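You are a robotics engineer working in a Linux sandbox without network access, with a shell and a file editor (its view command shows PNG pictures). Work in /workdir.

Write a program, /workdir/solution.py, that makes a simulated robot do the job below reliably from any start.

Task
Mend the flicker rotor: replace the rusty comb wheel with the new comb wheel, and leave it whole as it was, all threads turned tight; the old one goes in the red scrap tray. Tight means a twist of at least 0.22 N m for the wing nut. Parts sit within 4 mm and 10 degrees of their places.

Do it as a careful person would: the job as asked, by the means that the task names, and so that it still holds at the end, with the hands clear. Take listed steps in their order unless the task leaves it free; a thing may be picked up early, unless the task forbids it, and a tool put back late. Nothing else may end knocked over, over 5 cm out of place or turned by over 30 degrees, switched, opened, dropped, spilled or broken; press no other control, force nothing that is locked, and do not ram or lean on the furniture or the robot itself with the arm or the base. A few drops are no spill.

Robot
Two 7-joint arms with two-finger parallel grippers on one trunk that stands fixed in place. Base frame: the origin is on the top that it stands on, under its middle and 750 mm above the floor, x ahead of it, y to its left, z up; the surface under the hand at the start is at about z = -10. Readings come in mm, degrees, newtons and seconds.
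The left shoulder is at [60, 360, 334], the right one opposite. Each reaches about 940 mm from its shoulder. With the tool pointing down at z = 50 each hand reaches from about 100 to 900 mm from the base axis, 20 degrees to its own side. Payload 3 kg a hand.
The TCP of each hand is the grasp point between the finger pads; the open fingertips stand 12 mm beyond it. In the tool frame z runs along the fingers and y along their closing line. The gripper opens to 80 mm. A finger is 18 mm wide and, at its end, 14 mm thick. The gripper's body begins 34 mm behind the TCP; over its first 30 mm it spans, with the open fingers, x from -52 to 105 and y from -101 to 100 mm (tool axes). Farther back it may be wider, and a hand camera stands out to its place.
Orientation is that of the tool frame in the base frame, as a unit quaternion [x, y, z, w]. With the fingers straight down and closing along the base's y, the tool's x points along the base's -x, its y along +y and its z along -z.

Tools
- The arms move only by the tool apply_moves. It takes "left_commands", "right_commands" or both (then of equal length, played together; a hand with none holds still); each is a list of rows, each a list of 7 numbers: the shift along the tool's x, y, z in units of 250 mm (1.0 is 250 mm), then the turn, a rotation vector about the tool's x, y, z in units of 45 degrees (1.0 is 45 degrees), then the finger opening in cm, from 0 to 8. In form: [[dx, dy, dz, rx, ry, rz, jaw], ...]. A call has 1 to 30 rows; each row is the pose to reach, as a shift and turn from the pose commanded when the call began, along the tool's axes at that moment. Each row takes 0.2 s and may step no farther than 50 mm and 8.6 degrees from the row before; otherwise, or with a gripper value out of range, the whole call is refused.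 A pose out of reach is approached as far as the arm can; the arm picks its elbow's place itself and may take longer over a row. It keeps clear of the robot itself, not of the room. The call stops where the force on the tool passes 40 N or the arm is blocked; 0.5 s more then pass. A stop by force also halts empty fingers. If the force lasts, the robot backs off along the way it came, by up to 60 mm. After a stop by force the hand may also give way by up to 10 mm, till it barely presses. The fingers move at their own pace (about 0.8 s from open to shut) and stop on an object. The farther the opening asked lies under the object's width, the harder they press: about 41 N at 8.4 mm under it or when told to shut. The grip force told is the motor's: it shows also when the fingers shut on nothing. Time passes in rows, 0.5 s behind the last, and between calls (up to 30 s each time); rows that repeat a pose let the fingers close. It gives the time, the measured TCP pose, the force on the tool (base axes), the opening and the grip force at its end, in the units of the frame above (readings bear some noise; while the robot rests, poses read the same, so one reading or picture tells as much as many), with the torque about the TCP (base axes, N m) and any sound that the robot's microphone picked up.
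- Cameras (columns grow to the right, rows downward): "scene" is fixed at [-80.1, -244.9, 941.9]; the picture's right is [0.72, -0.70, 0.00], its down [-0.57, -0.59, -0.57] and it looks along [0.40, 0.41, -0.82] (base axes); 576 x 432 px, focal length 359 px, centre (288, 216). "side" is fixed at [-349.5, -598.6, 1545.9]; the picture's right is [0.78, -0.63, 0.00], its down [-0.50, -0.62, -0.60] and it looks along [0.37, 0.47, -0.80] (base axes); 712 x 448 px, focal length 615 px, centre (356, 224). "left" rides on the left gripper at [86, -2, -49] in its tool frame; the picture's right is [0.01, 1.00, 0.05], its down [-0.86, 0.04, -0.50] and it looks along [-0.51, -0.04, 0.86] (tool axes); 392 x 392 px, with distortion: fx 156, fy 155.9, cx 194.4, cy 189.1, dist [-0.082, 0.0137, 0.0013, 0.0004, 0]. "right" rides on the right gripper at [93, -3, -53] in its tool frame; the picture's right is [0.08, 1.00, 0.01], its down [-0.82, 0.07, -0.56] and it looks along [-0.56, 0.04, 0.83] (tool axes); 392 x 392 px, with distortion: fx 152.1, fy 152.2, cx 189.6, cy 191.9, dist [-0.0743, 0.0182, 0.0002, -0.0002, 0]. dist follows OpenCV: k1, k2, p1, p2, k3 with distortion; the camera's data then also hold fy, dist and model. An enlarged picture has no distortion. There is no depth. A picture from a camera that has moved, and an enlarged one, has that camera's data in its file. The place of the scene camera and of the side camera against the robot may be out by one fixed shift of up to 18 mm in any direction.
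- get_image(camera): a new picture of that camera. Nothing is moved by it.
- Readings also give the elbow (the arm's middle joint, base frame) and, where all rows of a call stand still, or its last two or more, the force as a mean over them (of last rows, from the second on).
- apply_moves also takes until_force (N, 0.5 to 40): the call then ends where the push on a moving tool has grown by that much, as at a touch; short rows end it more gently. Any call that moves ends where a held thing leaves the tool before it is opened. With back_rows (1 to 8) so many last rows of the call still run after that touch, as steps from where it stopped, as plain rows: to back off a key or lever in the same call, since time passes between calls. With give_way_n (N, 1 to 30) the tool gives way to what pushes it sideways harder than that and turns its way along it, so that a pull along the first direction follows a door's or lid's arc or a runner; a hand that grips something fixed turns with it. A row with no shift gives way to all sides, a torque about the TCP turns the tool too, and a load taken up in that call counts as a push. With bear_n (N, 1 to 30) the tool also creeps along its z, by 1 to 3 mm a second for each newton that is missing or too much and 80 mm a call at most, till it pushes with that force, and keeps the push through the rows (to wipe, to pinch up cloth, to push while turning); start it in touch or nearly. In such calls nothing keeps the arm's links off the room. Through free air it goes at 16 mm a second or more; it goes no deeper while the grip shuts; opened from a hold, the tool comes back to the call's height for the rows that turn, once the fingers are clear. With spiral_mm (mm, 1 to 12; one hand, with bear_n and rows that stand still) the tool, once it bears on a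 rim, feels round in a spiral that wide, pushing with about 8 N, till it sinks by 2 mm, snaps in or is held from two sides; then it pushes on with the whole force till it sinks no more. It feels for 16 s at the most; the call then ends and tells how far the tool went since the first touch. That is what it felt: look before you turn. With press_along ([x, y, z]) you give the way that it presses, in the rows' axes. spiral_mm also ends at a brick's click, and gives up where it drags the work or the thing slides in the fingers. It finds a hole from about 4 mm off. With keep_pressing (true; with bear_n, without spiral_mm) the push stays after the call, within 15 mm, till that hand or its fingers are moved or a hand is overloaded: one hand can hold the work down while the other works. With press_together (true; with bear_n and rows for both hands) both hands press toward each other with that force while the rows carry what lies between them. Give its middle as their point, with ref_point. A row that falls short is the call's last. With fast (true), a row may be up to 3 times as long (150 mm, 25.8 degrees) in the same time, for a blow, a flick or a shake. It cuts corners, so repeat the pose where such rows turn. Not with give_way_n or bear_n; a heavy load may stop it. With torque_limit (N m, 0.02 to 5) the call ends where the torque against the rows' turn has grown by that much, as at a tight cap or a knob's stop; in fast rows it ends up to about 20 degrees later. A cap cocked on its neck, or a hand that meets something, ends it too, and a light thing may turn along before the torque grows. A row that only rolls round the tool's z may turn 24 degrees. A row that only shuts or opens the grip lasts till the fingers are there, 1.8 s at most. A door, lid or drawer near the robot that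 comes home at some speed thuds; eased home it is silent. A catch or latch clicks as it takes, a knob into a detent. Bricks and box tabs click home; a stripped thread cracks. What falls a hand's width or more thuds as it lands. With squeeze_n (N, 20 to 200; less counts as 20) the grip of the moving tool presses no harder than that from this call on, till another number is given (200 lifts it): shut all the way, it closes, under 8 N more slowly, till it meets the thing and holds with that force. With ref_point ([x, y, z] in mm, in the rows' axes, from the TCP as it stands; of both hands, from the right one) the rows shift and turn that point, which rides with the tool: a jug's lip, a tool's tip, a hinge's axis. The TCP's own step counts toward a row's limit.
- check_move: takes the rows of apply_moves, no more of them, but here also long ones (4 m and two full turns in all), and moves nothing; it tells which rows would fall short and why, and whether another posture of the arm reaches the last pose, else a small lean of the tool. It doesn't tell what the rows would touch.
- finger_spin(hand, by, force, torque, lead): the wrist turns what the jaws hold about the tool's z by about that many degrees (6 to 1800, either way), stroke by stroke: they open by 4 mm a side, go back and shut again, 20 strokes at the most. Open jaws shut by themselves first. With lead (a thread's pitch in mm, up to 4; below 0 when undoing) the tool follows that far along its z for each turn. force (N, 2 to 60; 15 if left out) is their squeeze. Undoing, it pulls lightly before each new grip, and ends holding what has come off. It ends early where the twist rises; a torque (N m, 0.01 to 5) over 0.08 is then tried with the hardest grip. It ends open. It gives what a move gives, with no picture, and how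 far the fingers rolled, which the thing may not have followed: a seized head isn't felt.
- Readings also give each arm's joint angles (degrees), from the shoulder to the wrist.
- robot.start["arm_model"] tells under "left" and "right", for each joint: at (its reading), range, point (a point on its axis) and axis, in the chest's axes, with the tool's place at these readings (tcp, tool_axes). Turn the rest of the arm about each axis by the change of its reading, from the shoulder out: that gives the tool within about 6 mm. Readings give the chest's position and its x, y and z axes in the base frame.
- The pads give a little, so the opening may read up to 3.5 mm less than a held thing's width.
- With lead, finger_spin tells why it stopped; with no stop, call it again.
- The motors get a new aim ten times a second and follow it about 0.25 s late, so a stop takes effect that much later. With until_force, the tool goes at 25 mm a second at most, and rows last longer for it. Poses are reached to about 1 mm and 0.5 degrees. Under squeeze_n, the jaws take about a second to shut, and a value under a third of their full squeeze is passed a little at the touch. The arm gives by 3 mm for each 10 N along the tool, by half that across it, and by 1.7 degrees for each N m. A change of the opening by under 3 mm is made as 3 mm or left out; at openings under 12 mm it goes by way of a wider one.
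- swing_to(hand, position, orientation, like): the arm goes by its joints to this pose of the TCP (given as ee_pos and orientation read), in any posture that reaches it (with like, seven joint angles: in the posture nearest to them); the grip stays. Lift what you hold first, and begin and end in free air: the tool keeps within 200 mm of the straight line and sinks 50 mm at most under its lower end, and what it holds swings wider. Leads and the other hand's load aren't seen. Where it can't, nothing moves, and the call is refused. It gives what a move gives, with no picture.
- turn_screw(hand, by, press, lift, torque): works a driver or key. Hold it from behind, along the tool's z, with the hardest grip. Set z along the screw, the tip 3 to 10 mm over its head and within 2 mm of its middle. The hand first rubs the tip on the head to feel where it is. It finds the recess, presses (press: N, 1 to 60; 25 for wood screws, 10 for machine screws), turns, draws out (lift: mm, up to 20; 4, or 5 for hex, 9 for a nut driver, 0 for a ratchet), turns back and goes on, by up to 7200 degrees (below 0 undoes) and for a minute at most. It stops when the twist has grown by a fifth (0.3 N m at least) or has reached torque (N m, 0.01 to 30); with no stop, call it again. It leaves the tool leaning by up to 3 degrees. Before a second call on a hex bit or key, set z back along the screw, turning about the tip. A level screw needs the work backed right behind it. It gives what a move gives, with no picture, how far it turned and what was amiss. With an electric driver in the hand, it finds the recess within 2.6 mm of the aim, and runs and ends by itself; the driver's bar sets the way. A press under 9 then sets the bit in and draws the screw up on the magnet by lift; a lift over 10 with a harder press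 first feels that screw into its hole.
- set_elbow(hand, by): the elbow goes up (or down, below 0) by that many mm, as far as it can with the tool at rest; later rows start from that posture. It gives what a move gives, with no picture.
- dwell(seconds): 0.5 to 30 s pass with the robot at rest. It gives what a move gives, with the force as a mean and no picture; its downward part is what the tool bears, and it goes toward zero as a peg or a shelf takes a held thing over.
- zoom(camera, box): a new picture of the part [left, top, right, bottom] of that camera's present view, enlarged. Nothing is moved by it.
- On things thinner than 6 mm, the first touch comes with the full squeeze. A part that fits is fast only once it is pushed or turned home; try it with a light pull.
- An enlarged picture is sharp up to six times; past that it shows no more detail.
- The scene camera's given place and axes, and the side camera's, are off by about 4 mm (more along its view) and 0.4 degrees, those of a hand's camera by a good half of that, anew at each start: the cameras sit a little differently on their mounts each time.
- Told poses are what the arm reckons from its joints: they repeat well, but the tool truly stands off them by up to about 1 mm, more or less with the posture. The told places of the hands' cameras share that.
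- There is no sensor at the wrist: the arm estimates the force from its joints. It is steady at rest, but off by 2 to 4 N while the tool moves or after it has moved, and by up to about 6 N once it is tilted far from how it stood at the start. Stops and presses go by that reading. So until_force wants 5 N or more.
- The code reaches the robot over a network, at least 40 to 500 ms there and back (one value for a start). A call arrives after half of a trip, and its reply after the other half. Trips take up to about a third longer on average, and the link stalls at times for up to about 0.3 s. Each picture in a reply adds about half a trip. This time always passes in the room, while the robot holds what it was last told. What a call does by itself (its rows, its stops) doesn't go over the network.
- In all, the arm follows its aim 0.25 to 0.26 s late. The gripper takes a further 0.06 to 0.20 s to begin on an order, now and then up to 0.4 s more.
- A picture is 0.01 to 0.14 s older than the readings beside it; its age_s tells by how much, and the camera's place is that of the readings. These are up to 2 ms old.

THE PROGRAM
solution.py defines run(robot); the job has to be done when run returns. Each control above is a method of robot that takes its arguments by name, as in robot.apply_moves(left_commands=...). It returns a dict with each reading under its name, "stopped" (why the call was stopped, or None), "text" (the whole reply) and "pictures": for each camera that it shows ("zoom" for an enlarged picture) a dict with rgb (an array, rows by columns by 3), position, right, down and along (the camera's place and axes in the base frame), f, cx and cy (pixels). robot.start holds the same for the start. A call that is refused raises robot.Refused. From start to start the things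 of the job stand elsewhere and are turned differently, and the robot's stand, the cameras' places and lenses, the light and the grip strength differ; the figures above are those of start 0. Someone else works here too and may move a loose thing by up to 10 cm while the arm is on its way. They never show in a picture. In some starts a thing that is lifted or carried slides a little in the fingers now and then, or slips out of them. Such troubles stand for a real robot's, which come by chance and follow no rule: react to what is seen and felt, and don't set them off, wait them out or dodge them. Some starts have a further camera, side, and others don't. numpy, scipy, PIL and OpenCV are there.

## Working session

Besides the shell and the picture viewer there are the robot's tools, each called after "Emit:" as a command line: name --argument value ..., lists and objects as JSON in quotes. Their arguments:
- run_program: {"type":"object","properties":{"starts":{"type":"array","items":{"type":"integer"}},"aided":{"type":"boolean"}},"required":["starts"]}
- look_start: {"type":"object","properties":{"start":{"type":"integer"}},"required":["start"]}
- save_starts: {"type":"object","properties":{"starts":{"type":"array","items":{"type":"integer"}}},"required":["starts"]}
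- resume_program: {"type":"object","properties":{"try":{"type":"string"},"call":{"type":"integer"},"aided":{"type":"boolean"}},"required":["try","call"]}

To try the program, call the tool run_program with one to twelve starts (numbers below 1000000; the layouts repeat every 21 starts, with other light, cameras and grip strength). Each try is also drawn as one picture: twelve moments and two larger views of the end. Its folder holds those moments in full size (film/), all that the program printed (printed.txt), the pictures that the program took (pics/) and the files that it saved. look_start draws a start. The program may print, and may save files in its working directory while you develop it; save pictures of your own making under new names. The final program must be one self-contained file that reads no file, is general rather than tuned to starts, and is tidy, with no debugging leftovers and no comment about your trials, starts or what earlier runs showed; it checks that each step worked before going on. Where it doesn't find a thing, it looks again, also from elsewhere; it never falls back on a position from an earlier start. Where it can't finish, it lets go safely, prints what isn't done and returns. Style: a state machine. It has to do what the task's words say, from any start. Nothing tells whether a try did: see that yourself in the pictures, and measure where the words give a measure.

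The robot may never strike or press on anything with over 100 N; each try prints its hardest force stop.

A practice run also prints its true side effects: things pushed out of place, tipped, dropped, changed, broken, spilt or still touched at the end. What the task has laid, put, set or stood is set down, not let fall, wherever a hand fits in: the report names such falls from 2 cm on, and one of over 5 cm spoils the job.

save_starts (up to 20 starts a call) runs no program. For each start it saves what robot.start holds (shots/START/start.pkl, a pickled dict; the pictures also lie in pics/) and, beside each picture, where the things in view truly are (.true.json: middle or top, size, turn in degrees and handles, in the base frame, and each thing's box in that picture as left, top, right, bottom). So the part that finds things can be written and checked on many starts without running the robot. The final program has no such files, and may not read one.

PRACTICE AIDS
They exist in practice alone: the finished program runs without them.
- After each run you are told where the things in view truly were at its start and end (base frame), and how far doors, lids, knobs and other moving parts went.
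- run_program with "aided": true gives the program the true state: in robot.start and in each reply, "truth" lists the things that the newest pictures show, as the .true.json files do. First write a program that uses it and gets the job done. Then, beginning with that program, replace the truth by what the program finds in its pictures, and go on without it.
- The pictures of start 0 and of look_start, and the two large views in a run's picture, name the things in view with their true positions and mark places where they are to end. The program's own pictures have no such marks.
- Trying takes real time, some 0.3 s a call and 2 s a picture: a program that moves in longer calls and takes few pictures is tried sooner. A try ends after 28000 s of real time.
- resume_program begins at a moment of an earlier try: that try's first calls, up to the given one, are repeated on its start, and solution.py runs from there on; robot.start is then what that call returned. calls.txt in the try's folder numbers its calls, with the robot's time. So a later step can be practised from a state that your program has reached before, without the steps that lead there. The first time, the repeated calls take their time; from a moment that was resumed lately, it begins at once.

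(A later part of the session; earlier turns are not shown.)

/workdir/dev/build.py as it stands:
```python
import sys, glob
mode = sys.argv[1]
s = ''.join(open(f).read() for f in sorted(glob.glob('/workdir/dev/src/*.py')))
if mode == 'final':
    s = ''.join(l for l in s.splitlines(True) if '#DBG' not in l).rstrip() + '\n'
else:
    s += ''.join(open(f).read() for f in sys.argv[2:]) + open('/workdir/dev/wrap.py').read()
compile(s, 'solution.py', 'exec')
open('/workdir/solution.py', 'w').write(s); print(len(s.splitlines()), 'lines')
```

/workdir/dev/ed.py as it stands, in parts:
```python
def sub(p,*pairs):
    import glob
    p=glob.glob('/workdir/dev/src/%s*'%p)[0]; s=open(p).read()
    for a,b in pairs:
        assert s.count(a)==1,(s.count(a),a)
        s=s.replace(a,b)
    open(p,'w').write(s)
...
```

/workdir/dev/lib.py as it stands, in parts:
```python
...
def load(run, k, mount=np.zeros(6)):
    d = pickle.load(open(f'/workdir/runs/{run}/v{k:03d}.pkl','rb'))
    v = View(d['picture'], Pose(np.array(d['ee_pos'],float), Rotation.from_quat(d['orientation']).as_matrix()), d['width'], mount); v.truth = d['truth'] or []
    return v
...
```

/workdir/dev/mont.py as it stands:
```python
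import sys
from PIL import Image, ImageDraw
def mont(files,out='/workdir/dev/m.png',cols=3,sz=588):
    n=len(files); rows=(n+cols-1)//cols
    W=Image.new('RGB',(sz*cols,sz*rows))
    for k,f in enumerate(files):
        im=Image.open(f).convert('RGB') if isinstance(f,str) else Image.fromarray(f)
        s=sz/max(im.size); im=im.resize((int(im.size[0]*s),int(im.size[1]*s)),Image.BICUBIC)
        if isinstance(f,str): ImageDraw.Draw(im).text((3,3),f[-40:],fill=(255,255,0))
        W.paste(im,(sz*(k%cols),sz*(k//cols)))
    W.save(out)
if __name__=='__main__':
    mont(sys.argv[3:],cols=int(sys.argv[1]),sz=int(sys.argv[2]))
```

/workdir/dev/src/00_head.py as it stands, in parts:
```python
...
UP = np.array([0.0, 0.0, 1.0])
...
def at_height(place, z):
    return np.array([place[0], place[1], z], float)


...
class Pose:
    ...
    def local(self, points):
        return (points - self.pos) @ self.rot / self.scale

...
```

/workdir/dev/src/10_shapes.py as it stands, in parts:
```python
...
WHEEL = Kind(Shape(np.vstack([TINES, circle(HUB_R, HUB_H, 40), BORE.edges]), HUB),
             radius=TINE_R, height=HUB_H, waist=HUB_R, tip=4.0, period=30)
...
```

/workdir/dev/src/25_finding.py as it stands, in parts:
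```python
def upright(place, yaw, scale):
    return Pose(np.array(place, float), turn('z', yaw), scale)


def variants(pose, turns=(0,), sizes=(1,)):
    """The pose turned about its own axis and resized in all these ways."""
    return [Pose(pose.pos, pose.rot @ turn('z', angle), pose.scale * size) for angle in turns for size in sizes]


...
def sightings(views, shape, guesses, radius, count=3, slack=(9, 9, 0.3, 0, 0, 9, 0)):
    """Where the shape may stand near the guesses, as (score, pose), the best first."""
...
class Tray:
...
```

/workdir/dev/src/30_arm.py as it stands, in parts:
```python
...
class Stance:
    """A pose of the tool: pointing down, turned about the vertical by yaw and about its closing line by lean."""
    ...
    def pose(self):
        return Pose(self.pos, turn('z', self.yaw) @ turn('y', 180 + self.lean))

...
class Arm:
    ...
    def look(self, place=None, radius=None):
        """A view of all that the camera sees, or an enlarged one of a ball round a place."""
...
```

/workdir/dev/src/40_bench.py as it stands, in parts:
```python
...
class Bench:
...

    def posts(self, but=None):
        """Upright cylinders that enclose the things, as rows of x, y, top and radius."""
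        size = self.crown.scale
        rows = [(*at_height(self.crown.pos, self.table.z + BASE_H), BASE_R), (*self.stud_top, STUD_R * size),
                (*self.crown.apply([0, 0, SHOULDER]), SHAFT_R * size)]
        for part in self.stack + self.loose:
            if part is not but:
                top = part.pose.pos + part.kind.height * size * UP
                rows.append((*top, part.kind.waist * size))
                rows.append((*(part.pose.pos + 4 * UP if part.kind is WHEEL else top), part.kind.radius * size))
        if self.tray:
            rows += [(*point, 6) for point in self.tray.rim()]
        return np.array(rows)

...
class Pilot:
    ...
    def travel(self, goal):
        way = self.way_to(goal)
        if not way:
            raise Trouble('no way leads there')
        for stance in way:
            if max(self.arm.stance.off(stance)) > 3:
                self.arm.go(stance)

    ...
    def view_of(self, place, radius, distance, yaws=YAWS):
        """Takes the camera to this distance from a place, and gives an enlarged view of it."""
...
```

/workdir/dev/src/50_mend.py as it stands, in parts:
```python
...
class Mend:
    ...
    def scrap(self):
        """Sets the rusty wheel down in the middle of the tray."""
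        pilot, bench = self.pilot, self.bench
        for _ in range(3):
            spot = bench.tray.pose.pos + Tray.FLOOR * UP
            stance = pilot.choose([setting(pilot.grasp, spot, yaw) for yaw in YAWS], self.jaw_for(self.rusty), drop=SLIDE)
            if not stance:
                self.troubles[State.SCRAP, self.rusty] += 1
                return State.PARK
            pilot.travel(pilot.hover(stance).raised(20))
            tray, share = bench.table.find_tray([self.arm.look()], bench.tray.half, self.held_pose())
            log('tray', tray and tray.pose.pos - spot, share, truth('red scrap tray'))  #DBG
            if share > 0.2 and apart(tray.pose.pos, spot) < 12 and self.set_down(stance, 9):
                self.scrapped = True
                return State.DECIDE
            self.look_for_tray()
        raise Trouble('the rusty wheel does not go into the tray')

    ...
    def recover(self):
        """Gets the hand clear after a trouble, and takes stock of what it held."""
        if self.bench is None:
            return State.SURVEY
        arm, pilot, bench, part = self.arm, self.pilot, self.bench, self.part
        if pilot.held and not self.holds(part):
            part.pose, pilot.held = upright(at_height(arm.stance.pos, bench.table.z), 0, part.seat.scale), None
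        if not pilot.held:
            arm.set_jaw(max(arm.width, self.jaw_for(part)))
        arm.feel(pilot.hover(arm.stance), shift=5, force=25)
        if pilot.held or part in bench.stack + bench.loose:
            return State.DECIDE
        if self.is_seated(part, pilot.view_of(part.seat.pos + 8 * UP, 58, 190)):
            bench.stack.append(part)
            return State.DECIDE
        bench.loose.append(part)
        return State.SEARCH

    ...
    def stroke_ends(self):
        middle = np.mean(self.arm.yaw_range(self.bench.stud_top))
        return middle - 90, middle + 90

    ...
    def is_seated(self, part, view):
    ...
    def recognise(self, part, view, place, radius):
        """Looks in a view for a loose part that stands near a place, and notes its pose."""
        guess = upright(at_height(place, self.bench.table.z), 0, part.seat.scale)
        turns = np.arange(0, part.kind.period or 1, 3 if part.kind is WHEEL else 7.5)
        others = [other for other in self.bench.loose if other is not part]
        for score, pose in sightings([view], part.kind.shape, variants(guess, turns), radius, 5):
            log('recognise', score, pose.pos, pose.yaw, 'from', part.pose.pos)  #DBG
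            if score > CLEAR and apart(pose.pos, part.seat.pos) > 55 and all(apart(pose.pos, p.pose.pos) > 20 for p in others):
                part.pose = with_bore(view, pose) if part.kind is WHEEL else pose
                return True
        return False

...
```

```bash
    def look_for_tray(self):
        """Sees where the tray stands now."""
        bench, pilot = self.bench, self.pilot
        for distance in (290, 380):
            view = pilot.view_of(bench.tray.pose.pos, 240, distance)
            tray, share = bench.table.find_tray([view], bench.tray.half, pilot.held and self.held_pose())
            log('tray', tray and tray.pose.pos, share, truth('red scrap tray'))  #DBG
            if share > 0.6:
                bench.tray = tray
                return
        raise Trouble('the scrap tray is not to be seen')


def run(robot):
    Mend(robot).run()
E
python3 - <<'E'
def sub(p,*pairs):
    s=open(p).read()
    for a,b in pairs:
        assert a in s,a
        s=s.replace(a,b)
    open(p,'w').write(s)
open('/workdir/dev/ed.py','w').write('''def sub(p,*pairs):
    import glob
    p=glob.glob('/workdir/dev/src/%s*'%p)[0]; s=open(p).read()
    for a,b in pairs:
        assert s.count(a)==1,(s.count(a),a)
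        s=s.replace(a,b)
    open(p,'w').write(s)
def fn(p,name,new):
    """replaces a whole def"""
    import glob,re
    p=glob.glob('/workdir/dev/src/%s*'%p)[0]; L=open(p).read().split('\\n')
    i=[k for k,l in enumerate(L) if re.match(r'\\s*def %s\\('%name,l)]; assert len(i)>=1,name; i=i[0]
    ind=len(L[i])-len(L[i].lstrip()); j=i+1
    while j<len(L) and (not L[j].strip() or len(L[j])-len(L[j].lstrip())>ind): j+=1
    while not L[j-1].strip(): j-=1
    if not new: j+=1
    open(p,'w').write('\\n'.join(L[:i]+(new.strip('\\n').split('\\n') if new else [])+L[j:]))
''')
sub('/workdir/dev/src/30_arm.py',('''    def wriggle(self, width):
        """Bears down lightly and feels round in a spiral until what it holds sinks."""
        down = -UP @ self.tool.rot
        self.play([[0, 0, 0, 0, 0, 0, SHUT]] * 4, bear_n=7, spiral_mm=width, press_along=down.tolist())
''','''    def bear(self, stances):
        """Goes through the stances while bearing down lightly."""
        self.play(self._rows(stances), bear_n=5, press_along=(-UP @ self.tool.rot).tolist())

    def wriggle(self, width):
        """Bears down lightly and feels round in a spiral until what it holds sinks."""
        self.play([[0, 0, 0, 0, 0, 0, SHUT]] * 4, bear_n=7, spiral_mm=width, press_along=(-UP @ self.tool.rot).tolist())
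'''))
sub('/workdir/dev/src/25_finding.py',('''def redness(views''','''def with_bore(view, wheel):
    """The wheel's pose, turned by whole tines so that its axes lie along its square bore."""
    return best_of([view], BORE, variants(wheel, (0, 30, 60)))


def on_axis(view, pose, seat):
    """The pose slid along the line of sight to where it comes nearest to the shaft's axis."""
    ray = pose.pos - view.eye
    return replace(pose, pos=view.eye + ray * ((seat.pos - view.eye)[:2] @ ray[:2]) / (ray[:2] @ ray[:2]))


def in_fingers(view, kind, expected):
    """The score and pose of a held part, which may have slid or swung about the fingers' closing line."""
    turns = {WHEEL: range(-12, 13, 3), NUT: range(-42, 43, 7)}.get(kind, (0,))
    score, pose = max(sightings([view], kind.shape, variants(expected, turns), 5, 1, (3, 3, 1, 0, 0, 9, 0)),
                      key=lambda item: item[0], default=(0.0, expected))
    starts = [pose]
    if score < 0.55:
        for angle in range(-40, 41, 8):
            swing = twist(view.tool.rot[:, 1] * angle)
            pivot = view.tool.apply([0, 0, 6])
            for sunk in (0, 4, 8):
                guess = Pose(pivot + swing @ (expected.pos - pivot) - sunk * UP, swing @ expected.rot, expected.scale)
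                starts += view.search(kind.shape, variants(guess, turns), 10, 1)
    starts = sorted(starts, key=lambda start: -view.score(kind.shape, start))[:6]
    swung = best_of([view], kind.shape, [fit([view], kind.shape, start, (5, 5, 5, 8, 8, 8, 0), reaches=(8, 6, 5, 4, 3, 2, 2))
                                         for start in starts])
    gain = view.score(kind.shape, swung) - score
    log('in_fingers', score, gain, swung.pos - pose.pos, swung.tilt)  #DBG
    return (score + gain, swung) if gain > 0.03 else (score, pose)


def redness(views'''),
('''            red = view.tints(cells)[..., 0] - self.tint[0]
            if held is not None:
                shadow = view.on_level(view.project(held.pos), cells[0, 0, 2])[0]
                spread = (view.eye[2] - shadow[2]) / (view.eye[2] - held.pos[2])
                red[Plan.within(shadow, (TINE_R + 8) * spread)] = np.nan
''','''            red = view.tints(cells)[..., 0] - self.tint[0]
            if held:
                red[behind(view, cells, held, WHEEL)] = np.nan
'''),
('''    def find_tray(self''','''    def is_bare(self, view, spot, radius, held, kind):
        """Whether nothing lies round a spot, as far as it shows past a held part."""
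        cells = Plan.cells(self.z)[Plan.within(spot, radius)]
        tints = view.tints(cells[~behind(view, cells, held, kind)])
        usual = np.nanmedian(tints, 0)
        red, blue, light = (tints - usual).T
        odd = (np.hypot(red, blue) > 0.18) | (np.abs(light) > 0.6)
        log('bare', odd.sum(), len(cells), len(tints), np.round(usual - self.tint, 2).tolist())  #DBG
        return odd.sum() < 10 and usual[0] < self.tint[0] + 0.3

    def find_tray(self'''),
('''class Plan:''','''def behind(view, points, pose, kind):
    """Which of the points a part may hide from the camera."""
    eye, hidden = pose.local(view.eye), False
    rays = pose.local(points) - eye
    for z in (0, kind.height):
        share = (z - eye[2]) / np.minimum(rays[..., 2:], -1e-6)
        hidden |= np.linalg.norm((eye + rays * share)[..., :2], axis=-1) < kind.radius + 5
    return hidden


class Plan:'''))
E
echo "def log(*a): pass" >> lib.py; python3 build.py dev
```

```text
1453 lines
```

Emit:
run_program --starts '[1]' --aided true

```text
start 1: the program ran to its end; ended at 559 s after 452 calls; force stops 0; side effects: rotor worn was dropped, not set down; the hand isn't clear of rotor spacer0; rotor comb2 was dropped, not set down; picture: runs/016_start1/film.png
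truly, at the start (base frame, mm): comb wheel middle [364.0, 128.0, 62.0], turned -96.0 degrees; comb wheel middle [385.0, 320.0, 5.0], turned -135.0 degrees; comb wheel middle [364.0, 128.0, 116.0], turned -96.0 degrees; end disc middle [364.0, 128.0, 127.0], turned -96.0 degrees; wing nut middle [364.0, 128.0, 140.0], turned 108.0 degrees; rusty comb wheel middle [364.0, 128.0, 89.0], turned -96.0 degrees; red scrap tray inside top [259.0, -215.0, 1.0], turned -93.0 degrees; leaflet middle [625.0, 108.0, 129.0], turned -95.0 degrees
truly, at the end (base frame, mm): comb wheel middle [364.0, 128.0, 62.0], turned -96.0 degrees; brass spacer middle [364.0, 128.0, 76.0], turned -96.0 degrees; comb wheel middle [385.0, 320.0, 5.0], turned -135.0 degrees; brass spacer middle [459.0, 232.0, 3.0], turned 158.0 degrees; comb wheel middle [413.0, 6.0, 5.0], turned -109.0 degrees; end disc middle [236.0, 28.0, 0.0], turned -113.0 degrees; wing nut middle [333.0, -31.0, 8.0], turned -78.0 degrees; rusty comb wheel middle [245.0, -219.0, 9.0], turned -144.0 degrees; red scrap tray inside top [259.0, -215.0, 1.0], turned -93.0 degrees; leaflet middle [625.0, 108.0, 129.0], turned -95.0 degrees; red scrap tray middle [259.0, -215.0, 12.0], turned -93.0 degrees
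trouble PARK top wheel the fingers are empty
trouble SCRAP rusty wheel the rusty wheel does not go into the tray
trouble SCRAP rusty wheel the rusty wheel does not go into the tray
trouble SCRAP rusty wheel the rusty wheel does not go into the tray
trouble SCRAP rusty wheel the rusty wheel does not go into the tray
trouble SCRAP rusty wheel the fingers are empty
trouble TAKE_OFF rusty wheel the fingers have not got the rusty wheel
trouble TAKE_OFF rusty wheel the fingers have not got the rusty wheel
trouble TAKE_OFF rusty wheel the fingers have not got the rusty wheel
trouble TAKE_OFF rusty wheel the fingers have not got the rusty wheel
trouble TAKE_OFF rusty wheel the fingers have not got the rusty wheel
trouble TAKE_OFF rusty wheel the fingers have not got the rusty wheel
Not done: the fingers have not got the rusty wheel
```

```bash
cd /workdir && grep -v "^    [0-9]" runs/016_start1/log.txt | cut -c1-220 | head -120
```

```text
STATE SURVEY None
crown 0.74 [363.4 127.2 106.5]
STATE MEASURE None
crown [363.9 128.4 109.1] 23.88 95.4 [ 0.3  2.  -0.5 -0.  -0.3 -0. ] [0.73, 0.6, 0.77, 0.65, 0.62, 0.69, 0.7] [([364.0, 128.0, 62.0], -96.0, 0, 55.0), ([385.0, 320.0, 5.0], -135.0, 0, -3.0), ([364.0, 128.0, 116.0], -96.0
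reds [-0.01, 0.32, -0.05] tray [ 260.  -212.    -1.7] 76 0.92
STATE SEARCH new wheel
recognise 0.87 [385.  320.5  -1.5] 15.48 from [386.2 320.5  -1.7]
STATE DECIDE new wheel
STATE UNSCREW wing nut
nut 0.82 (array([ 0.1, -0. , -0.3]), 107) [([364.0, 128.0, 140.0], 108.0, 0, 130.0)]
STATE DECIDE wing nut
STATE PARK wing nut
bare 0 221 221 [-0.0, -0.0, 0.10999999940395355]
in_fingers 0.68 -0.01 [-0.6  0.6 -0.3] 1.28
grasp wing nut 0.68 [0.81, -0.23, 0.17] yaw -2.81 tilt 0.47 y -0.05
set down [ 0.6 -0.3 -0.5] 0.0
recognise 0.84 [332.4 -31.7  -1.6] 101.91 from [332.7 -32.3  -2.3]
STATE DECIDE wing nut
STATE TAKE_OFF end disc
seated [(0.75, array([ 0.1,  0.2, -0.2]), 0.0)]
in_fingers 0.64 0.01 [-0.3  0.9 -0.6] 0.8
grasp end disc 0.64 [-0.59, 0.36, 0.65] yaw 0.0 tilt 0.0 y -0.12
STATE DECIDE end disc
STATE PARK end disc
bare 0 177 177 [0.0, 0.009999999776482582, -0.0]
in_fingers 0.97 -0.0 [-0.   0.6 -0.4] 0.71
grasp end disc 0.97 [0.1, 0.01, 0.14] yaw 0.02 tilt 0.19 y -0.1
set down [ 0.2  0.5 -1.4] 0.0
recognise 0.86 [236.   27.7  -2. ] 0.03 from [236.2  28.5  -3.1]
STATE DECIDE end disc
STATE TAKE_OFF top wheel
seated [(0.69, array([ 0.1, -0.5,  0.3]), -0.5)]
shaft yaw 83.88 [([364.0, 128.0, 62.0], -96.0, 0, 55.0), ([385.0, 320.0, 5.0], -135.0, 0, -3.0), ([364.0, 128.0, 116.0], -96.0, 0, 108.0)]
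in_fingers 0.44 -0.01 [ 0.2  0.5 -0.2] 1.2
grasp top wheel 0.44 [0.22, 0.85, -0.17] yaw -0.62 tilt 0.0 y 0.56
STATE DECIDE top wheel
STATE PARK top wheel
TROUBLE PARK the fingers are empty
STATE RECOVER top wheel
seated [(0.24, array([ 1.3, -3. ,  0. ]), 0.9)]
STATE SEARCH top wheel
recognise 0.85 [412.6   6.2  -1.6] 11.31 from [405.5 -33.5  -1.7]
STATE DECIDE top wheel
STATE TAKE_OFF upper spacer
seated [(0.68, array([-0. , -0.1,  0.1]), -0.0)]
in_fingers 0.6 -0.0 [-0.1  0.3 -0.3] 0.17
grasp upper spacer 0.6 [0.39, -0.51, 0.65] yaw 0.0 tilt 0.0 y -0.08
STATE DECIDE upper spacer
STATE PARK upper spacer
bare 0 137 137 [-0.0, -0.009999999776482582, -0.019999999552965164]
in_fingers 0.95 -0.0 [ 0.2  0.  -0.1] 0.36
grasp upper spacer 0.95 [-0.66, -0.31, 0.5] yaw 0.34 tilt 0.39 y -0.38
set down [-0.4 -0.9 -2.1] 0.0
recognise 0.86 [458.5 231.8  -2.1] 0.05 from [459.8 231.1  -3.8]
STATE DECIDE upper spacer
STATE TAKE_OFF rusty wheel
tray [ 260.  -216.    -1.7] 0.94 [([259.0, -215.0, 12.0], -93.0, 0, -3.0)]
STATE DECIDE rusty wheel
STATE SCRAP rusty wheel
tray [ 0.  0. -4.] 0.19 [([259.0, -215.0, 12.0], -93.0, 0, -3.0)]
tray [ 260.  -212.    -1.7] 0.93 [([259.0, -215.0, 12.0], -93.0, 0, -3.0)]
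tray [ 0. -4. -4.] 0.2 [([259.0, -215.0, 12.0], -93.0, 0, -3.0)]
tray [ 256.  -212.    -1.7] 0.94 [([259.0, -215.0, 12.0], -93.0, 0, -3.0)]
tray [ 4. -4. -4.] 0.19 [([259.0, -215.0, 12.0], -93.0, 0, -3.0)]
tray [ 256.  -212.    -1.7] 0.94 [([259.0, -215.0, 12.0], -93.0, 0, -3.0)]
TROUBLE SCRAP the rusty wheel does not go into the tray
STATE RECOVER rusty wheel
STATE DECIDE rusty wheel
STATE SCRAP rusty wheel
tray [ 4. -4. -4.] 0.18 [([259.0, -215.0, 12.0], -93.0, 0, -3.0)]
tray [ 256.  -212.    -1.7] 0.94 [([259.0, -215.0, 12.0], -93.0, 0, -3.0)]
tray [ 4. -4. -4.] 0.18 [([259.0, -215.0, 12.0], -93.0, 0, -3.0)]
tray [ 256.  -212.    -1.7] 0.94 [([259.0, -215.0, 12.0], -93.0, 0, -3.0)]
tray [ 4. -4. -4.] 0.19 [([259.0, -215.0, 12.0], -93.0, 0, -3.0)]
tray [ 256.  -212.    -1.7] 0.93 [([259.0, -215.0, 12.0], -93.0, 0, -3.0)]
TROUBLE SCRAP the rusty wheel does not go into the tray
STATE RECOVER rusty wheel
STATE DECIDE rusty wheel
STATE SCRAP rusty wheel
tray [ 4. -4. -4.] 0.18 [([259.0, -215.0, 12.0], -93.0, 0, -3.0)]
tray [ 256.  -212.    -1.7] 0.93 [([259.0, -215.0, 12.0], -93.0, 0, -3.0)]
tray [ 4. -4. -4.] 0.18 [([259.0, -215.0, 12.0], -93.0, 0, -3.0)]
tray [ 256.  -212.    -1.7] 0.94 [([259.0, -215.0, 12.0], -93.0, 0, -3.0)]
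tray [ 4. -4. -4.] 0.19 [([259.0, -215.0, 12.0], -93.0, 0, -3.0)]
tray [ 256.  -212.    -1.7] 0.93 [([259.0, -215.0, 12.0], -93.0, 0, -3.0)]
TROUBLE SCRAP the rusty wheel does not go into the tray
STATE RECOVER rusty wheel
STATE DECIDE rusty wheel
STATE SCRAP rusty wheel
tray [ 4. -4. -4.] 0.19 [([259.0, -215.0, 12.0], -93.0, 0, -3.0)]
tray [ 256.  -212.    -1.7] 0.94 [([259.0, -215.0, 12.0], -93.0, 0, -3.0)]
tray [ 4. -4. -4.] 0.19 [([259.0, -215.0, 12.0], -93.0, 0, -3.0)]
tray [ 256.  -212.    -1.7] 0.93 [([259.0, -215.0, 12.0], -93.0, 0, -3.0)]
tray [ 4. -4. -4.] 0.18 [([259.0, -215.0, 12.0], -93.0, 0, -3.0)]
tray [ 256.  -212.    -1.7] 0.93 [([259.0, -215.0, 12.0], -93.0, 0, -3.0)]
TROUBLE SCRAP the rusty wheel does not go into the tray
STATE RECOVER rusty wheel
STATE DECIDE rusty wheel
STATE SCRAP rusty wheel
tray [ 4. -4. -4.] 0.19 [([259.0, -215.0, 12.0], -93.0, 0, -3.0)]
TROUBLE SCRAP the fingers are empty
STATE RECOVER rusty wheel
seated [(0.37, array([ 0.8, -2.2,  0.1]), -0.4)]
STATE DECIDE rusty wheel
STATE TAKE_OFF rusty wheel
tray [ 256.  -216.    -1.7] 0.74 [([259.0, -215.0, 12.0], -93.0, 0, -3.0)]
TROUBLE TAKE_OFF the fingers have not got the rusty wheel
STATE RECOVER rusty wheel
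STATE DECIDE rusty wheel
STATE TAKE_OFF rusty wheel
tray [ 256.  -216.    -1.7] 0.73 [([259.0, -215.0, 12.0], -93.0, 0, -3.0)]
TROUBLE TAKE_OFF the fingers have not got the rusty wheel
STATE RECOVER rusty wheel
STATE DECIDE rusty wheel
STATE TAKE_OFF rusty wheel
tray [ 256.  -216.    -1.7] 0.74 [([259.0, -215.0, 12.0], -93.0, 0, -3.0)]
TROUBLE TAKE_OFF the fingers have not got the rusty wheel
STATE RECOVER rusty wheel
STATE DECIDE rusty wheel
STATE TAKE_OFF rusty wheel
```

```bash
cd /workdir && wc -l dev/src/* | tail -9; grep -n -B7 "fingers are empty" runs/016_start1/log.txt | cut -c1-330; grep -A22 "STATE UNSCREW" runs/016_start1/log.txt | cut -c1-170; tail -1 runs/016_start1/log.txt; cd dev; cat > sv.py <<'E'
import sys
from lib import *
r=sys.argv[1]; ks=[int(k) for k in sys.argv[4:]]
ims=[]
for k in ks:
    im=load(r,k).rgb.astype(np.uint8).copy(); cv2.putText(im,str(k),(3,16),0,.6,(255,255,0),2); ims.append(im)
mont(ims,cols=int(sys.argv[2]),sz=int(sys.argv[3]))
E
grep -E "^STATE|zoom|get_im" ../runs/016_start1/log.txt | awk '{printf "%s ", ($1=="STATE")?$2:$3}' | cut -c1-900
```

```text
   91 dev/src/00_head.py
  100 dev/src/10_shapes.py
  204 dev/src/20_vision.py
  200 dev/src/25_finding.py
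  150 dev/src/30_arm.py
  172 dev/src/40_bench.py
  500 dev/src/50_mend.py
 1417 total
173-    165 zoom v025 {'box': [118, 142, 294, 318]}
174-in_fingers 0.44 -0.01 [ 0.2  0.5 -0.2] 1.2
175-grasp top wheel 0.44 [0.22, 0.85, -0.17] yaw -0.62 tilt 0.0 y 0.56
176-    166 apply 11 {'until_force': 28} t 221.5 [363.6 129.  176.5] yaw 105.1 lean -0.2 F [ 1.4 -0.1  0.9] Tz -0.07 w 29.6
177-STATE DECIDE top wheel
178-STATE PARK top wheel
179-    169 apply 10  t 223.7 [405.5 -33.5 176.8] yaw 85.1 lean -0.4 F [-0.4 -0.7  2.6] Tz -0.09 w 0.0 heard: thud stopped in row 5 (right hand): the held thing left the tool
180:TROUBLE PARK the fingers are empty
--
353-STATE SCRAP rusty wheel
354-    345 apply 7  t 406.9 [ 258.8 -210.3  228.5] yaw 45.3 lean 36.8 F [-1.6 -0.5  0.6] Tz 0.03 w 29.0
355-    346 apply 4  t 408.4 [ 258.8 -209.1   84.3] yaw 45.2 lean 36.0 F [-2.  -1.3  2.4] Tz -0.03 w 29.0
356-    347 get_image v059 {}
357-tray [ 4. -4. -4.] 0.19 [([259.0, -215.0, 12.0], -93.0, 0, -3.0)]
358-    350 apply 4  t 410.9 [ 258.4 -208.   214. ] yaw 44.8 lean 35.8 F [-2.2 -1.3  1.1] Tz -0.01 w 28.9
359-    351 apply 7  t 411.5 [ 259.1 -205.3  214.2] yaw 46.3 lean 35.5 F [-2.  -0.6  1.9] Tz 0.0 w 0.0 heard: thud stopped in row 1 (right hand): the held thing left the tool
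360:TROUBLE SCRAP the fingers are empty
STATE UNSCREW wing nut
    59 apply 8  t 62.2 [363.4 128.9 214.4] yaw 58.2 lean -0.3 F [-0.2 -0.9  1.6] Tz 0.01 w 56.0
    60 apply 1  t 63.1 [363.6 128.8 195.5] yaw 58.0 lean 0.1 F [0.  0.  1.3] Tz 0.07 w 56.0
    61 zoom v015 {'box': [145, 120, 274, 248]}
nut 0.82 (array([ 0.1, -0. , -0.3]), 107) [([364.0, 128.0, 140.0], 108.0, 0, 130.0)]
    62 apply 7  t 65.8 [364.1 129.  180.4] yaw 107.2 lean 0.3 F [-0.8 -0.2  1. ] Tz -0.07 w 56.0
    63 apply 12 {'until_force': 6.0} t 68.9 [364.1 128.8 144.5] yaw 107.1 lean -0.3 F [-0.5  0.2  2.1] Tz 0.14 w 56.0
    64 apply 1  t 70.2 [363.8 128.8 144.7] yaw 107.1 lean -0.3 F [-1.5 -0.3  2.2] Tz 0.08 w 16.2
    65 apply 4  t 71.7 [363.6 128.5 145. ] yaw 193.2 lean 0.1 F [-2.2 -2.4  1.6] Tz -0.13 w 16.2
    66 apply 8 {'until_force': 7} t 73.3 [363.6 128.5 145. ] yaw 193.0 lean 0.1 F [-0.5 -0.2  1.1] Tz -0.09 w 16.2 stopped in row 4 TOUCH
    67 apply 1  t 74.6 [364.4 129.  145. ] yaw 193.0 lean 0.1 F [0.8 0.4 0.7] Tz -0.04 w 56.3
    68 apply 8  t 76.9 [363.9 129.  144.5] yaw 12.6 lean -0.3 F [-0.8 -0.5  3. ] Tz -0.02 w 56.3
    69 apply 1  t 77.8 [363.7 128.7 145.4] yaw 13.6 lean 0.3 F [-0.5 -1.1  2.2] Tz -0.06 w 56.3
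    70 apply 1  t 79.3 [363.8 128.4 145.2] yaw 13.6 lean 0.3 F [-0.1 -2.3  2.6] Tz -0.07 w 16.2
    71 apply 8  t 81.6 [364.  128.4 145.9] yaw 193.4 lean -0.0 F [-1.   0.9  1.3] Tz -0.17 w 16.2
    72 apply 8 {'until_force': 7} t 83.1 [364.  128.4 145.9] yaw 193.3 lean -0.0 F [-1.5  0.6  1.3] Tz -0.15 w 16.2 stopped in row 4 TOUCH
    73 apply 1  t 84.6 [364.  128.4 145.9] yaw 193.3 lean -0.0 F [-1.6  0.9  1.3] Tz -0.18 w 56.3
    74 apply 8  t 87.0 [364.2 128.4 145.3] yaw 12.6 lean 0.1 F [1.  0.  2.6] Tz -0.03 w 56.3
    75 apply 1  t 87.8 [364.  128.6 145.2] yaw 13.6 lean -0.1 F [-0.2 -0.3  2.7] Tz -0.11 w 56.3
    76 apply 1  t 89.2 [363.2 128.2 145.3] yaw 13.6 lean 0.0 F [-1.   0.9  1.7] Tz -0.12 w 16.2
    77 apply 8  t 91.5 [364.4 128.7 145.9] yaw 194.0 lean -0.1 F [ 4.2 -2.7  2. ] Tz -0.19 w 16.2
    78 apply 9 {'until_force': 7} t 92.8 [364.4 128.7 145.9] yaw 193.9 lean -0.1 F [ 0.8 -0.3  1.7] Tz -0.06 w 16.2 stopped in row 3 TOUCH
    79 apply 1  t 94.1 [363.2 128.9 146. ] yaw 193.8 lean -0.1 F [0.4 0.7 1.7] Tz -0.11 w 56.3
real 428.78 cpu 25.53
SURVEY v001 v002 v003 v004 v005 v006 MEASURE v007 v008 v009 v010 v011 v012 v013 SEARCH v014 DECIDE UNSCREW v015 DECIDE PARK v016 v017 v018 DECIDE TAKE_OFF v019 v020 DECIDE PARK v021 v022 v023 DECIDE TAKE_OFF v024 v025 DECIDE PARK RECOVER v026 SEARCH v027 DECIDE TAKE_OFF v028 v029 DECIDE PARK v030 v031 v032 DECIDE TAKE_OFF v033 v034 DECIDE SCRAP v035 v036 v037 v038 v039 v040 RECOVER DECIDE SCRAP v041 v042 v043 v044 v045 v046 RECOVER DECIDE SCRAP v047 v048 v049 v050 v051 v052 RECOVER DECIDE SCRAP v053 v054 v055 v056 v057 v058 RECOVER DECIDE SCRAP v059 RECOVER v060 DECIDE TAKE_OFF v061 v062 RECOVER DECIDE TAKE_OFF v063 v064 RECOVER DECIDE TAKE_OFF v065 v066 RECOVER DECIDE TAKE_OFF v067 v068 RECOVER DECIDE TAKE_OFF v069 v070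 RECOVER DECIDE TAKE_OFF v071 v072 GIVE_UP 
```

```bash
cd /workdir/dev; python3 sv.py 016_start1 4 400 17 25 26 27 31 35 36 61
```

```text
(no output)
```

View /workdir/dev/m.png

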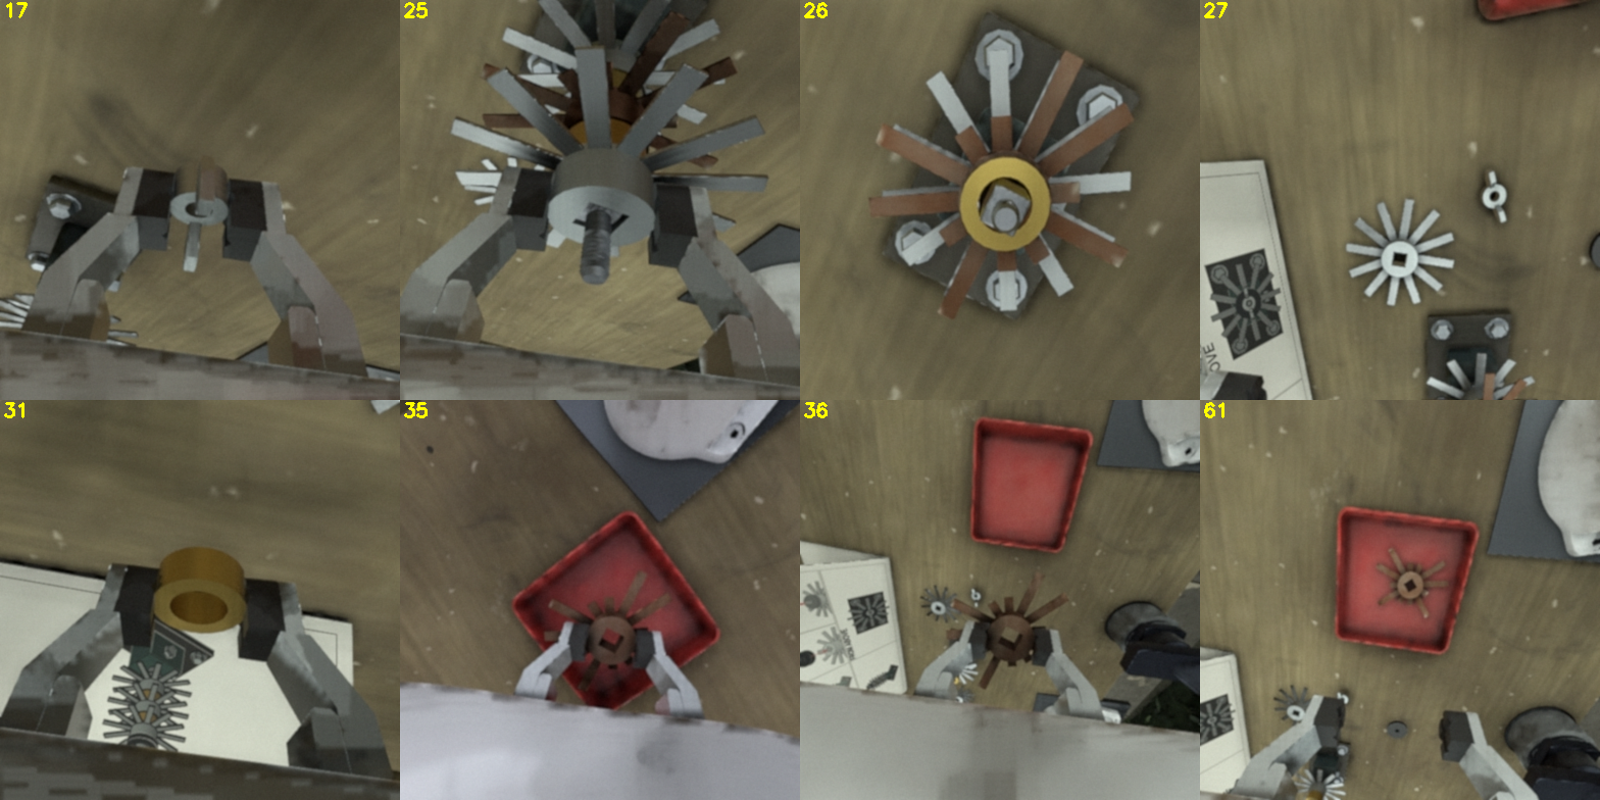

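```bash
cd /workdir/dev; python3 - <<'E'
from ed import *
sub('50',("if share > 0.2 and","if share > 0.08 and"),
("        if self.is_seated(part, pilot.view_of(part.seat.pos + 8 * UP, 58, 190)):","        pilot.travel(Stance(bench.stud_top + 55 * UP, np.mean(self.stroke_ends())))\n        if self.is_seated(part, arm.look(part.seat.pos + 8 * UP, 58)):"),
("guess = upright(at_height(place, self.bench.table.z), 0, part.seat.scale)","guess = upright(self.bench.ground(place), 0, part.seat.scale)"))
sub('40',("    def posts(self",'''    def ground(self, place):
        """The point under a place on the table or on the tray's floor."""
        in_tray = np.abs(self.tray.pose.local(place)[:2]).max() < self.tray.half
        return at_height(place, self.table.z + Tray.FLOOR * in_tray)

    def posts(self'''))
from lib import *
v=load('016_start1',61); print([(round(s,2),p.pos) for s,p in sightings([v],WHEEL.shape,variants(upright([250,-200,1],0,1),range(0,30,3)),100)])
E
python3 build.py dev
```

```text
[(0.42, array([ 246.18, -219.67,    1.01])), (0.13, array([ 178.21, -242.02,    1.  ])), (0.1, array([ 326.69, -151.04,    1.  ]))]
1459 lines
```

Emit:
run_program --starts '[2,7]' --aided true

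```text
start 2: the program ran to its end; ended at 630 s after 457 calls; force stops 0; side effects: none; picture: runs/017_start2/film.png
truly, at the start (base frame, mm): comb wheel middle [315.0, 137.0, 61.0], turned -84.0 degrees; comb wheel middle [217.0, 222.0, 2.0], turned 147.0 degrees; brass spacer middle [315.0, 137.0, 102.0], turned -84.0 degrees; comb wheel middle [315.0, 137.0, 116.0], turned -84.0 degrees; end disc middle [315.0, 137.0, 126.0], turned -84.0 degrees; wing nut middle [315.0, 137.0, 140.0], turned -84.0 degrees; rusty comb wheel middle [315.0, 137.0, 88.0], turned -84.0 degrees; red scrap tray inside top [402.0, -202.0, -2.0], turned -118.0 degrees; leaflet middle [538.0, 188.0, 117.0], turned -87.0 degrees; red scrap tray middle [402.0, -202.0, 9.0], turned -118.0 degrees; flicker case middle [519.0, 658.0, 98.0], turned -28.0 degrees
truly, at the end (base frame, mm): comb wheel middle [315.0, 137.0, 61.0], turned -86.0 degrees; comb wheel middle [315.0, 136.0, 88.0], turned -177.0 degrees; brass spacer middle [315.0, 136.0, 102.0], turned 17.0 degrees; comb wheel middle [315.0, 137.0, 115.0], turned -88.0 degrees; end disc middle [315.0, 136.0, 126.0], turned -92.0 degrees; wing nut middle [315.0, 137.0, 140.0], turned 177.0 degrees; rusty comb wheel middle [400.0, -204.0, 6.0], turned -84.0 degrees; red scrap tray inside top [402.0, -202.0, -2.0], turned -118.0 degrees; leaflet middle [538.0, 188.0, 117.0], turned -87.0 degrees
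trouble PICK_UP upper spacer the arm fell short
The rotor is mended.

start 7: the program ran to its end; ended at 91 s after 96 calls; force stops 0; side effects: none; picture: runs/017_start7/film.png
truly, at the start (base frame, mm): comb wheel middle [233.0, 149.0, 65.0], turned -81.0 degrees; brass spacer middle [233.0, 149.0, 79.0], turned -81.0 degrees; comb wheel middle [77.0, 209.0, 5.0], turned -132.0 degrees; brass spacer middle [233.0, 149.0, 107.0], turned -81.0 degrees; comb wheel middle [233.0, 149.0, 121.0], turned -81.0 degrees; end disc middle [233.0, 149.0, 132.0], turned -81.0 degrees; wing nut middle [233.0, 149.0, 147.0], turned -37.0 degrees; rusty comb wheel middle [233.0, 149.0, 93.0], turned -81.0 degrees; red scrap tray inside top [208.0, -135.0, 1.0], turned -78.0 degrees; leaflet middle [448.0, 189.0, 136.0], turned -92.0 degrees; flicker case middle [396.0, 681.0, 108.0], turned -53.0 degrees
truly, at the end (base frame, mm): comb wheel middle [233.0, 149.0, 65.0], turned -81.0 degrees; brass spacer middle [233.0, 149.0, 79.0], turned -81.0 degrees; comb wheel middle [77.0, 209.0, 5.0], turned -132.0 degrees; brass spacer middle [233.0, 149.0, 107.0], turned -81.0 degrees; comb wheel middle [233.0, 149.0, 121.0], turned -81.0 degrees; end disc middle [233.0, 149.0, 132.0], turned -81.0 degrees; wing nut middle [233.0, 149.0, 147.0], turned -37.0 degrees; rusty comb wheel middle [233.0, 149.0, 93.0], turned -81.0 degrees; red scrap tray inside top [208.0, -135.0, 1.0], turned -78.0 degrees; leaflet middle [448.0, 189.0, 136.0], turned -92.0 degrees; red scrap tray middle [208.0, -135.0, 12.0], turned -78.0 degrees
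trouble UNSCREW wing nut no way leads there
trouble UNSCREW wing nut no way leads there
trouble UNSCREW wing nut no way leads there
trouble UNSCREW wing nut no way leads there
trouble RECOVER wing nut the arm fell short
trouble RECOVER wing nut the arm fell short
trouble RECOVER wing nut the arm fell short
trouble RECOVER wing nut the arm fell short
trouble RECOVER wing nut the arm fell short
trouble RECOVER wing nut the arm fell short
Not done: the arm fell short
```

```bash
cd /workdir && sed -n '/STATE SCRAP/,$p' runs/017_start2/log.txt | grep -v -E "^    [0-9]|DECIDE|in_fing" | cut -c1-170 | head -70
```

```text
STATE SCRAP rusty wheel
tray [ 0.  4. -4.] 0.21 [([402.0, -202.0, 9.0], -118.0, 0, -5.0)]
set down [-0.2  0.1 -0.6] 0.0
STATE PICK_UP new wheel
recognise 0.67 [217.2 221.9  -5.1] 27.38 from [217.4 221.6  -5.2]
STATE PUT_ON new wheel
grasp new wheel 0.67 [-0.01, -0.0, -0.02] yaw 0.07 tilt 0.6 y 0.04
thread_on [-0.2  0.2 -1.5]
seated [(0.65, array([ 0.1, -0.2,  0.2]), 0.1)]
STATE PICK_UP upper spacer
TROUBLE PICK_UP the arm fell short
STATE RECOVER upper spacer
STATE PICK_UP upper spacer
recognise 0.89 [ 240.2 -129.8   -5.7] 0.02 from [ 240.2 -129.8   -5.4]
STATE PUT_ON upper spacer
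grasp upper spacer 0.96 [-0.57, 0.3, 0.03] yaw 1.1 tilt 0.41 y 0.22
thread_on [-0.5  0.4 -1.6]
seated [(0.77, array([-0.1, -0. , -0.2]), 4.0)]
STATE PICK_UP top wheel
recognise 0.55 [375.5   0.3  -5.3] 6.74 from [376.    0.5  -5.1]
STATE PUT_ON top wheel
grasp top wheel 0.68 [0.15, 0.39, -0.19] yaw -1.14 tilt 0.03 y 0.42
thread_on [-0.3 -0.3 -1. ]
seated [(0.7, array([0.1, 0.4, 0.3]), 0.8)]
STATE PICK_UP end disc
recognise 0.87 [342.8 287.5  -5.7] 0.03 from [343.  288.   -5.5]
STATE PUT_ON end disc
grasp end disc 0.96 [-1.21, 0.3, 0.65] yaw -0.63 tilt 0.42 y -0.15
thread_on [-0.1  0.9 -2.1]
seated [(0.76, array([-0.1, -0.1, -0.1]), 4.0)]
STATE PICK_UP wing nut
recognise 0.79 [284.2 -23.8  -5.4] 101.63 from [284.3 -23.3  -5.3]
STATE PUT_ON wing nut
grasp wing nut 0.61 [-0.86, 0.44, -0.01] yaw 0.11 tilt 0.22 y 0.25
thread_on [-0.9 -0.1 -1.6]
nut 0.64 (array([-0. , -0.1,  5.5]), 158) [([315.0, 137.0, 146.0], 158.0, 0, 135.0)]
STATE TIGHTEN wing nut
nut 0.77 (array([-0. , -0. ,  5.1]), 158) [([315.0, 137.0, 146.0], 158.0, 0, 135.0)]
STATE INSPECT wing nut
nut 0.77 (array([ 0.4,  0.1, -0.9]), 177) [([315.0, 137.0, 140.0], 177.0, 0, 129.0)]
final nut gap [ 0.4  0.1 -0.9]
real 514.23 cpu 19.17
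```

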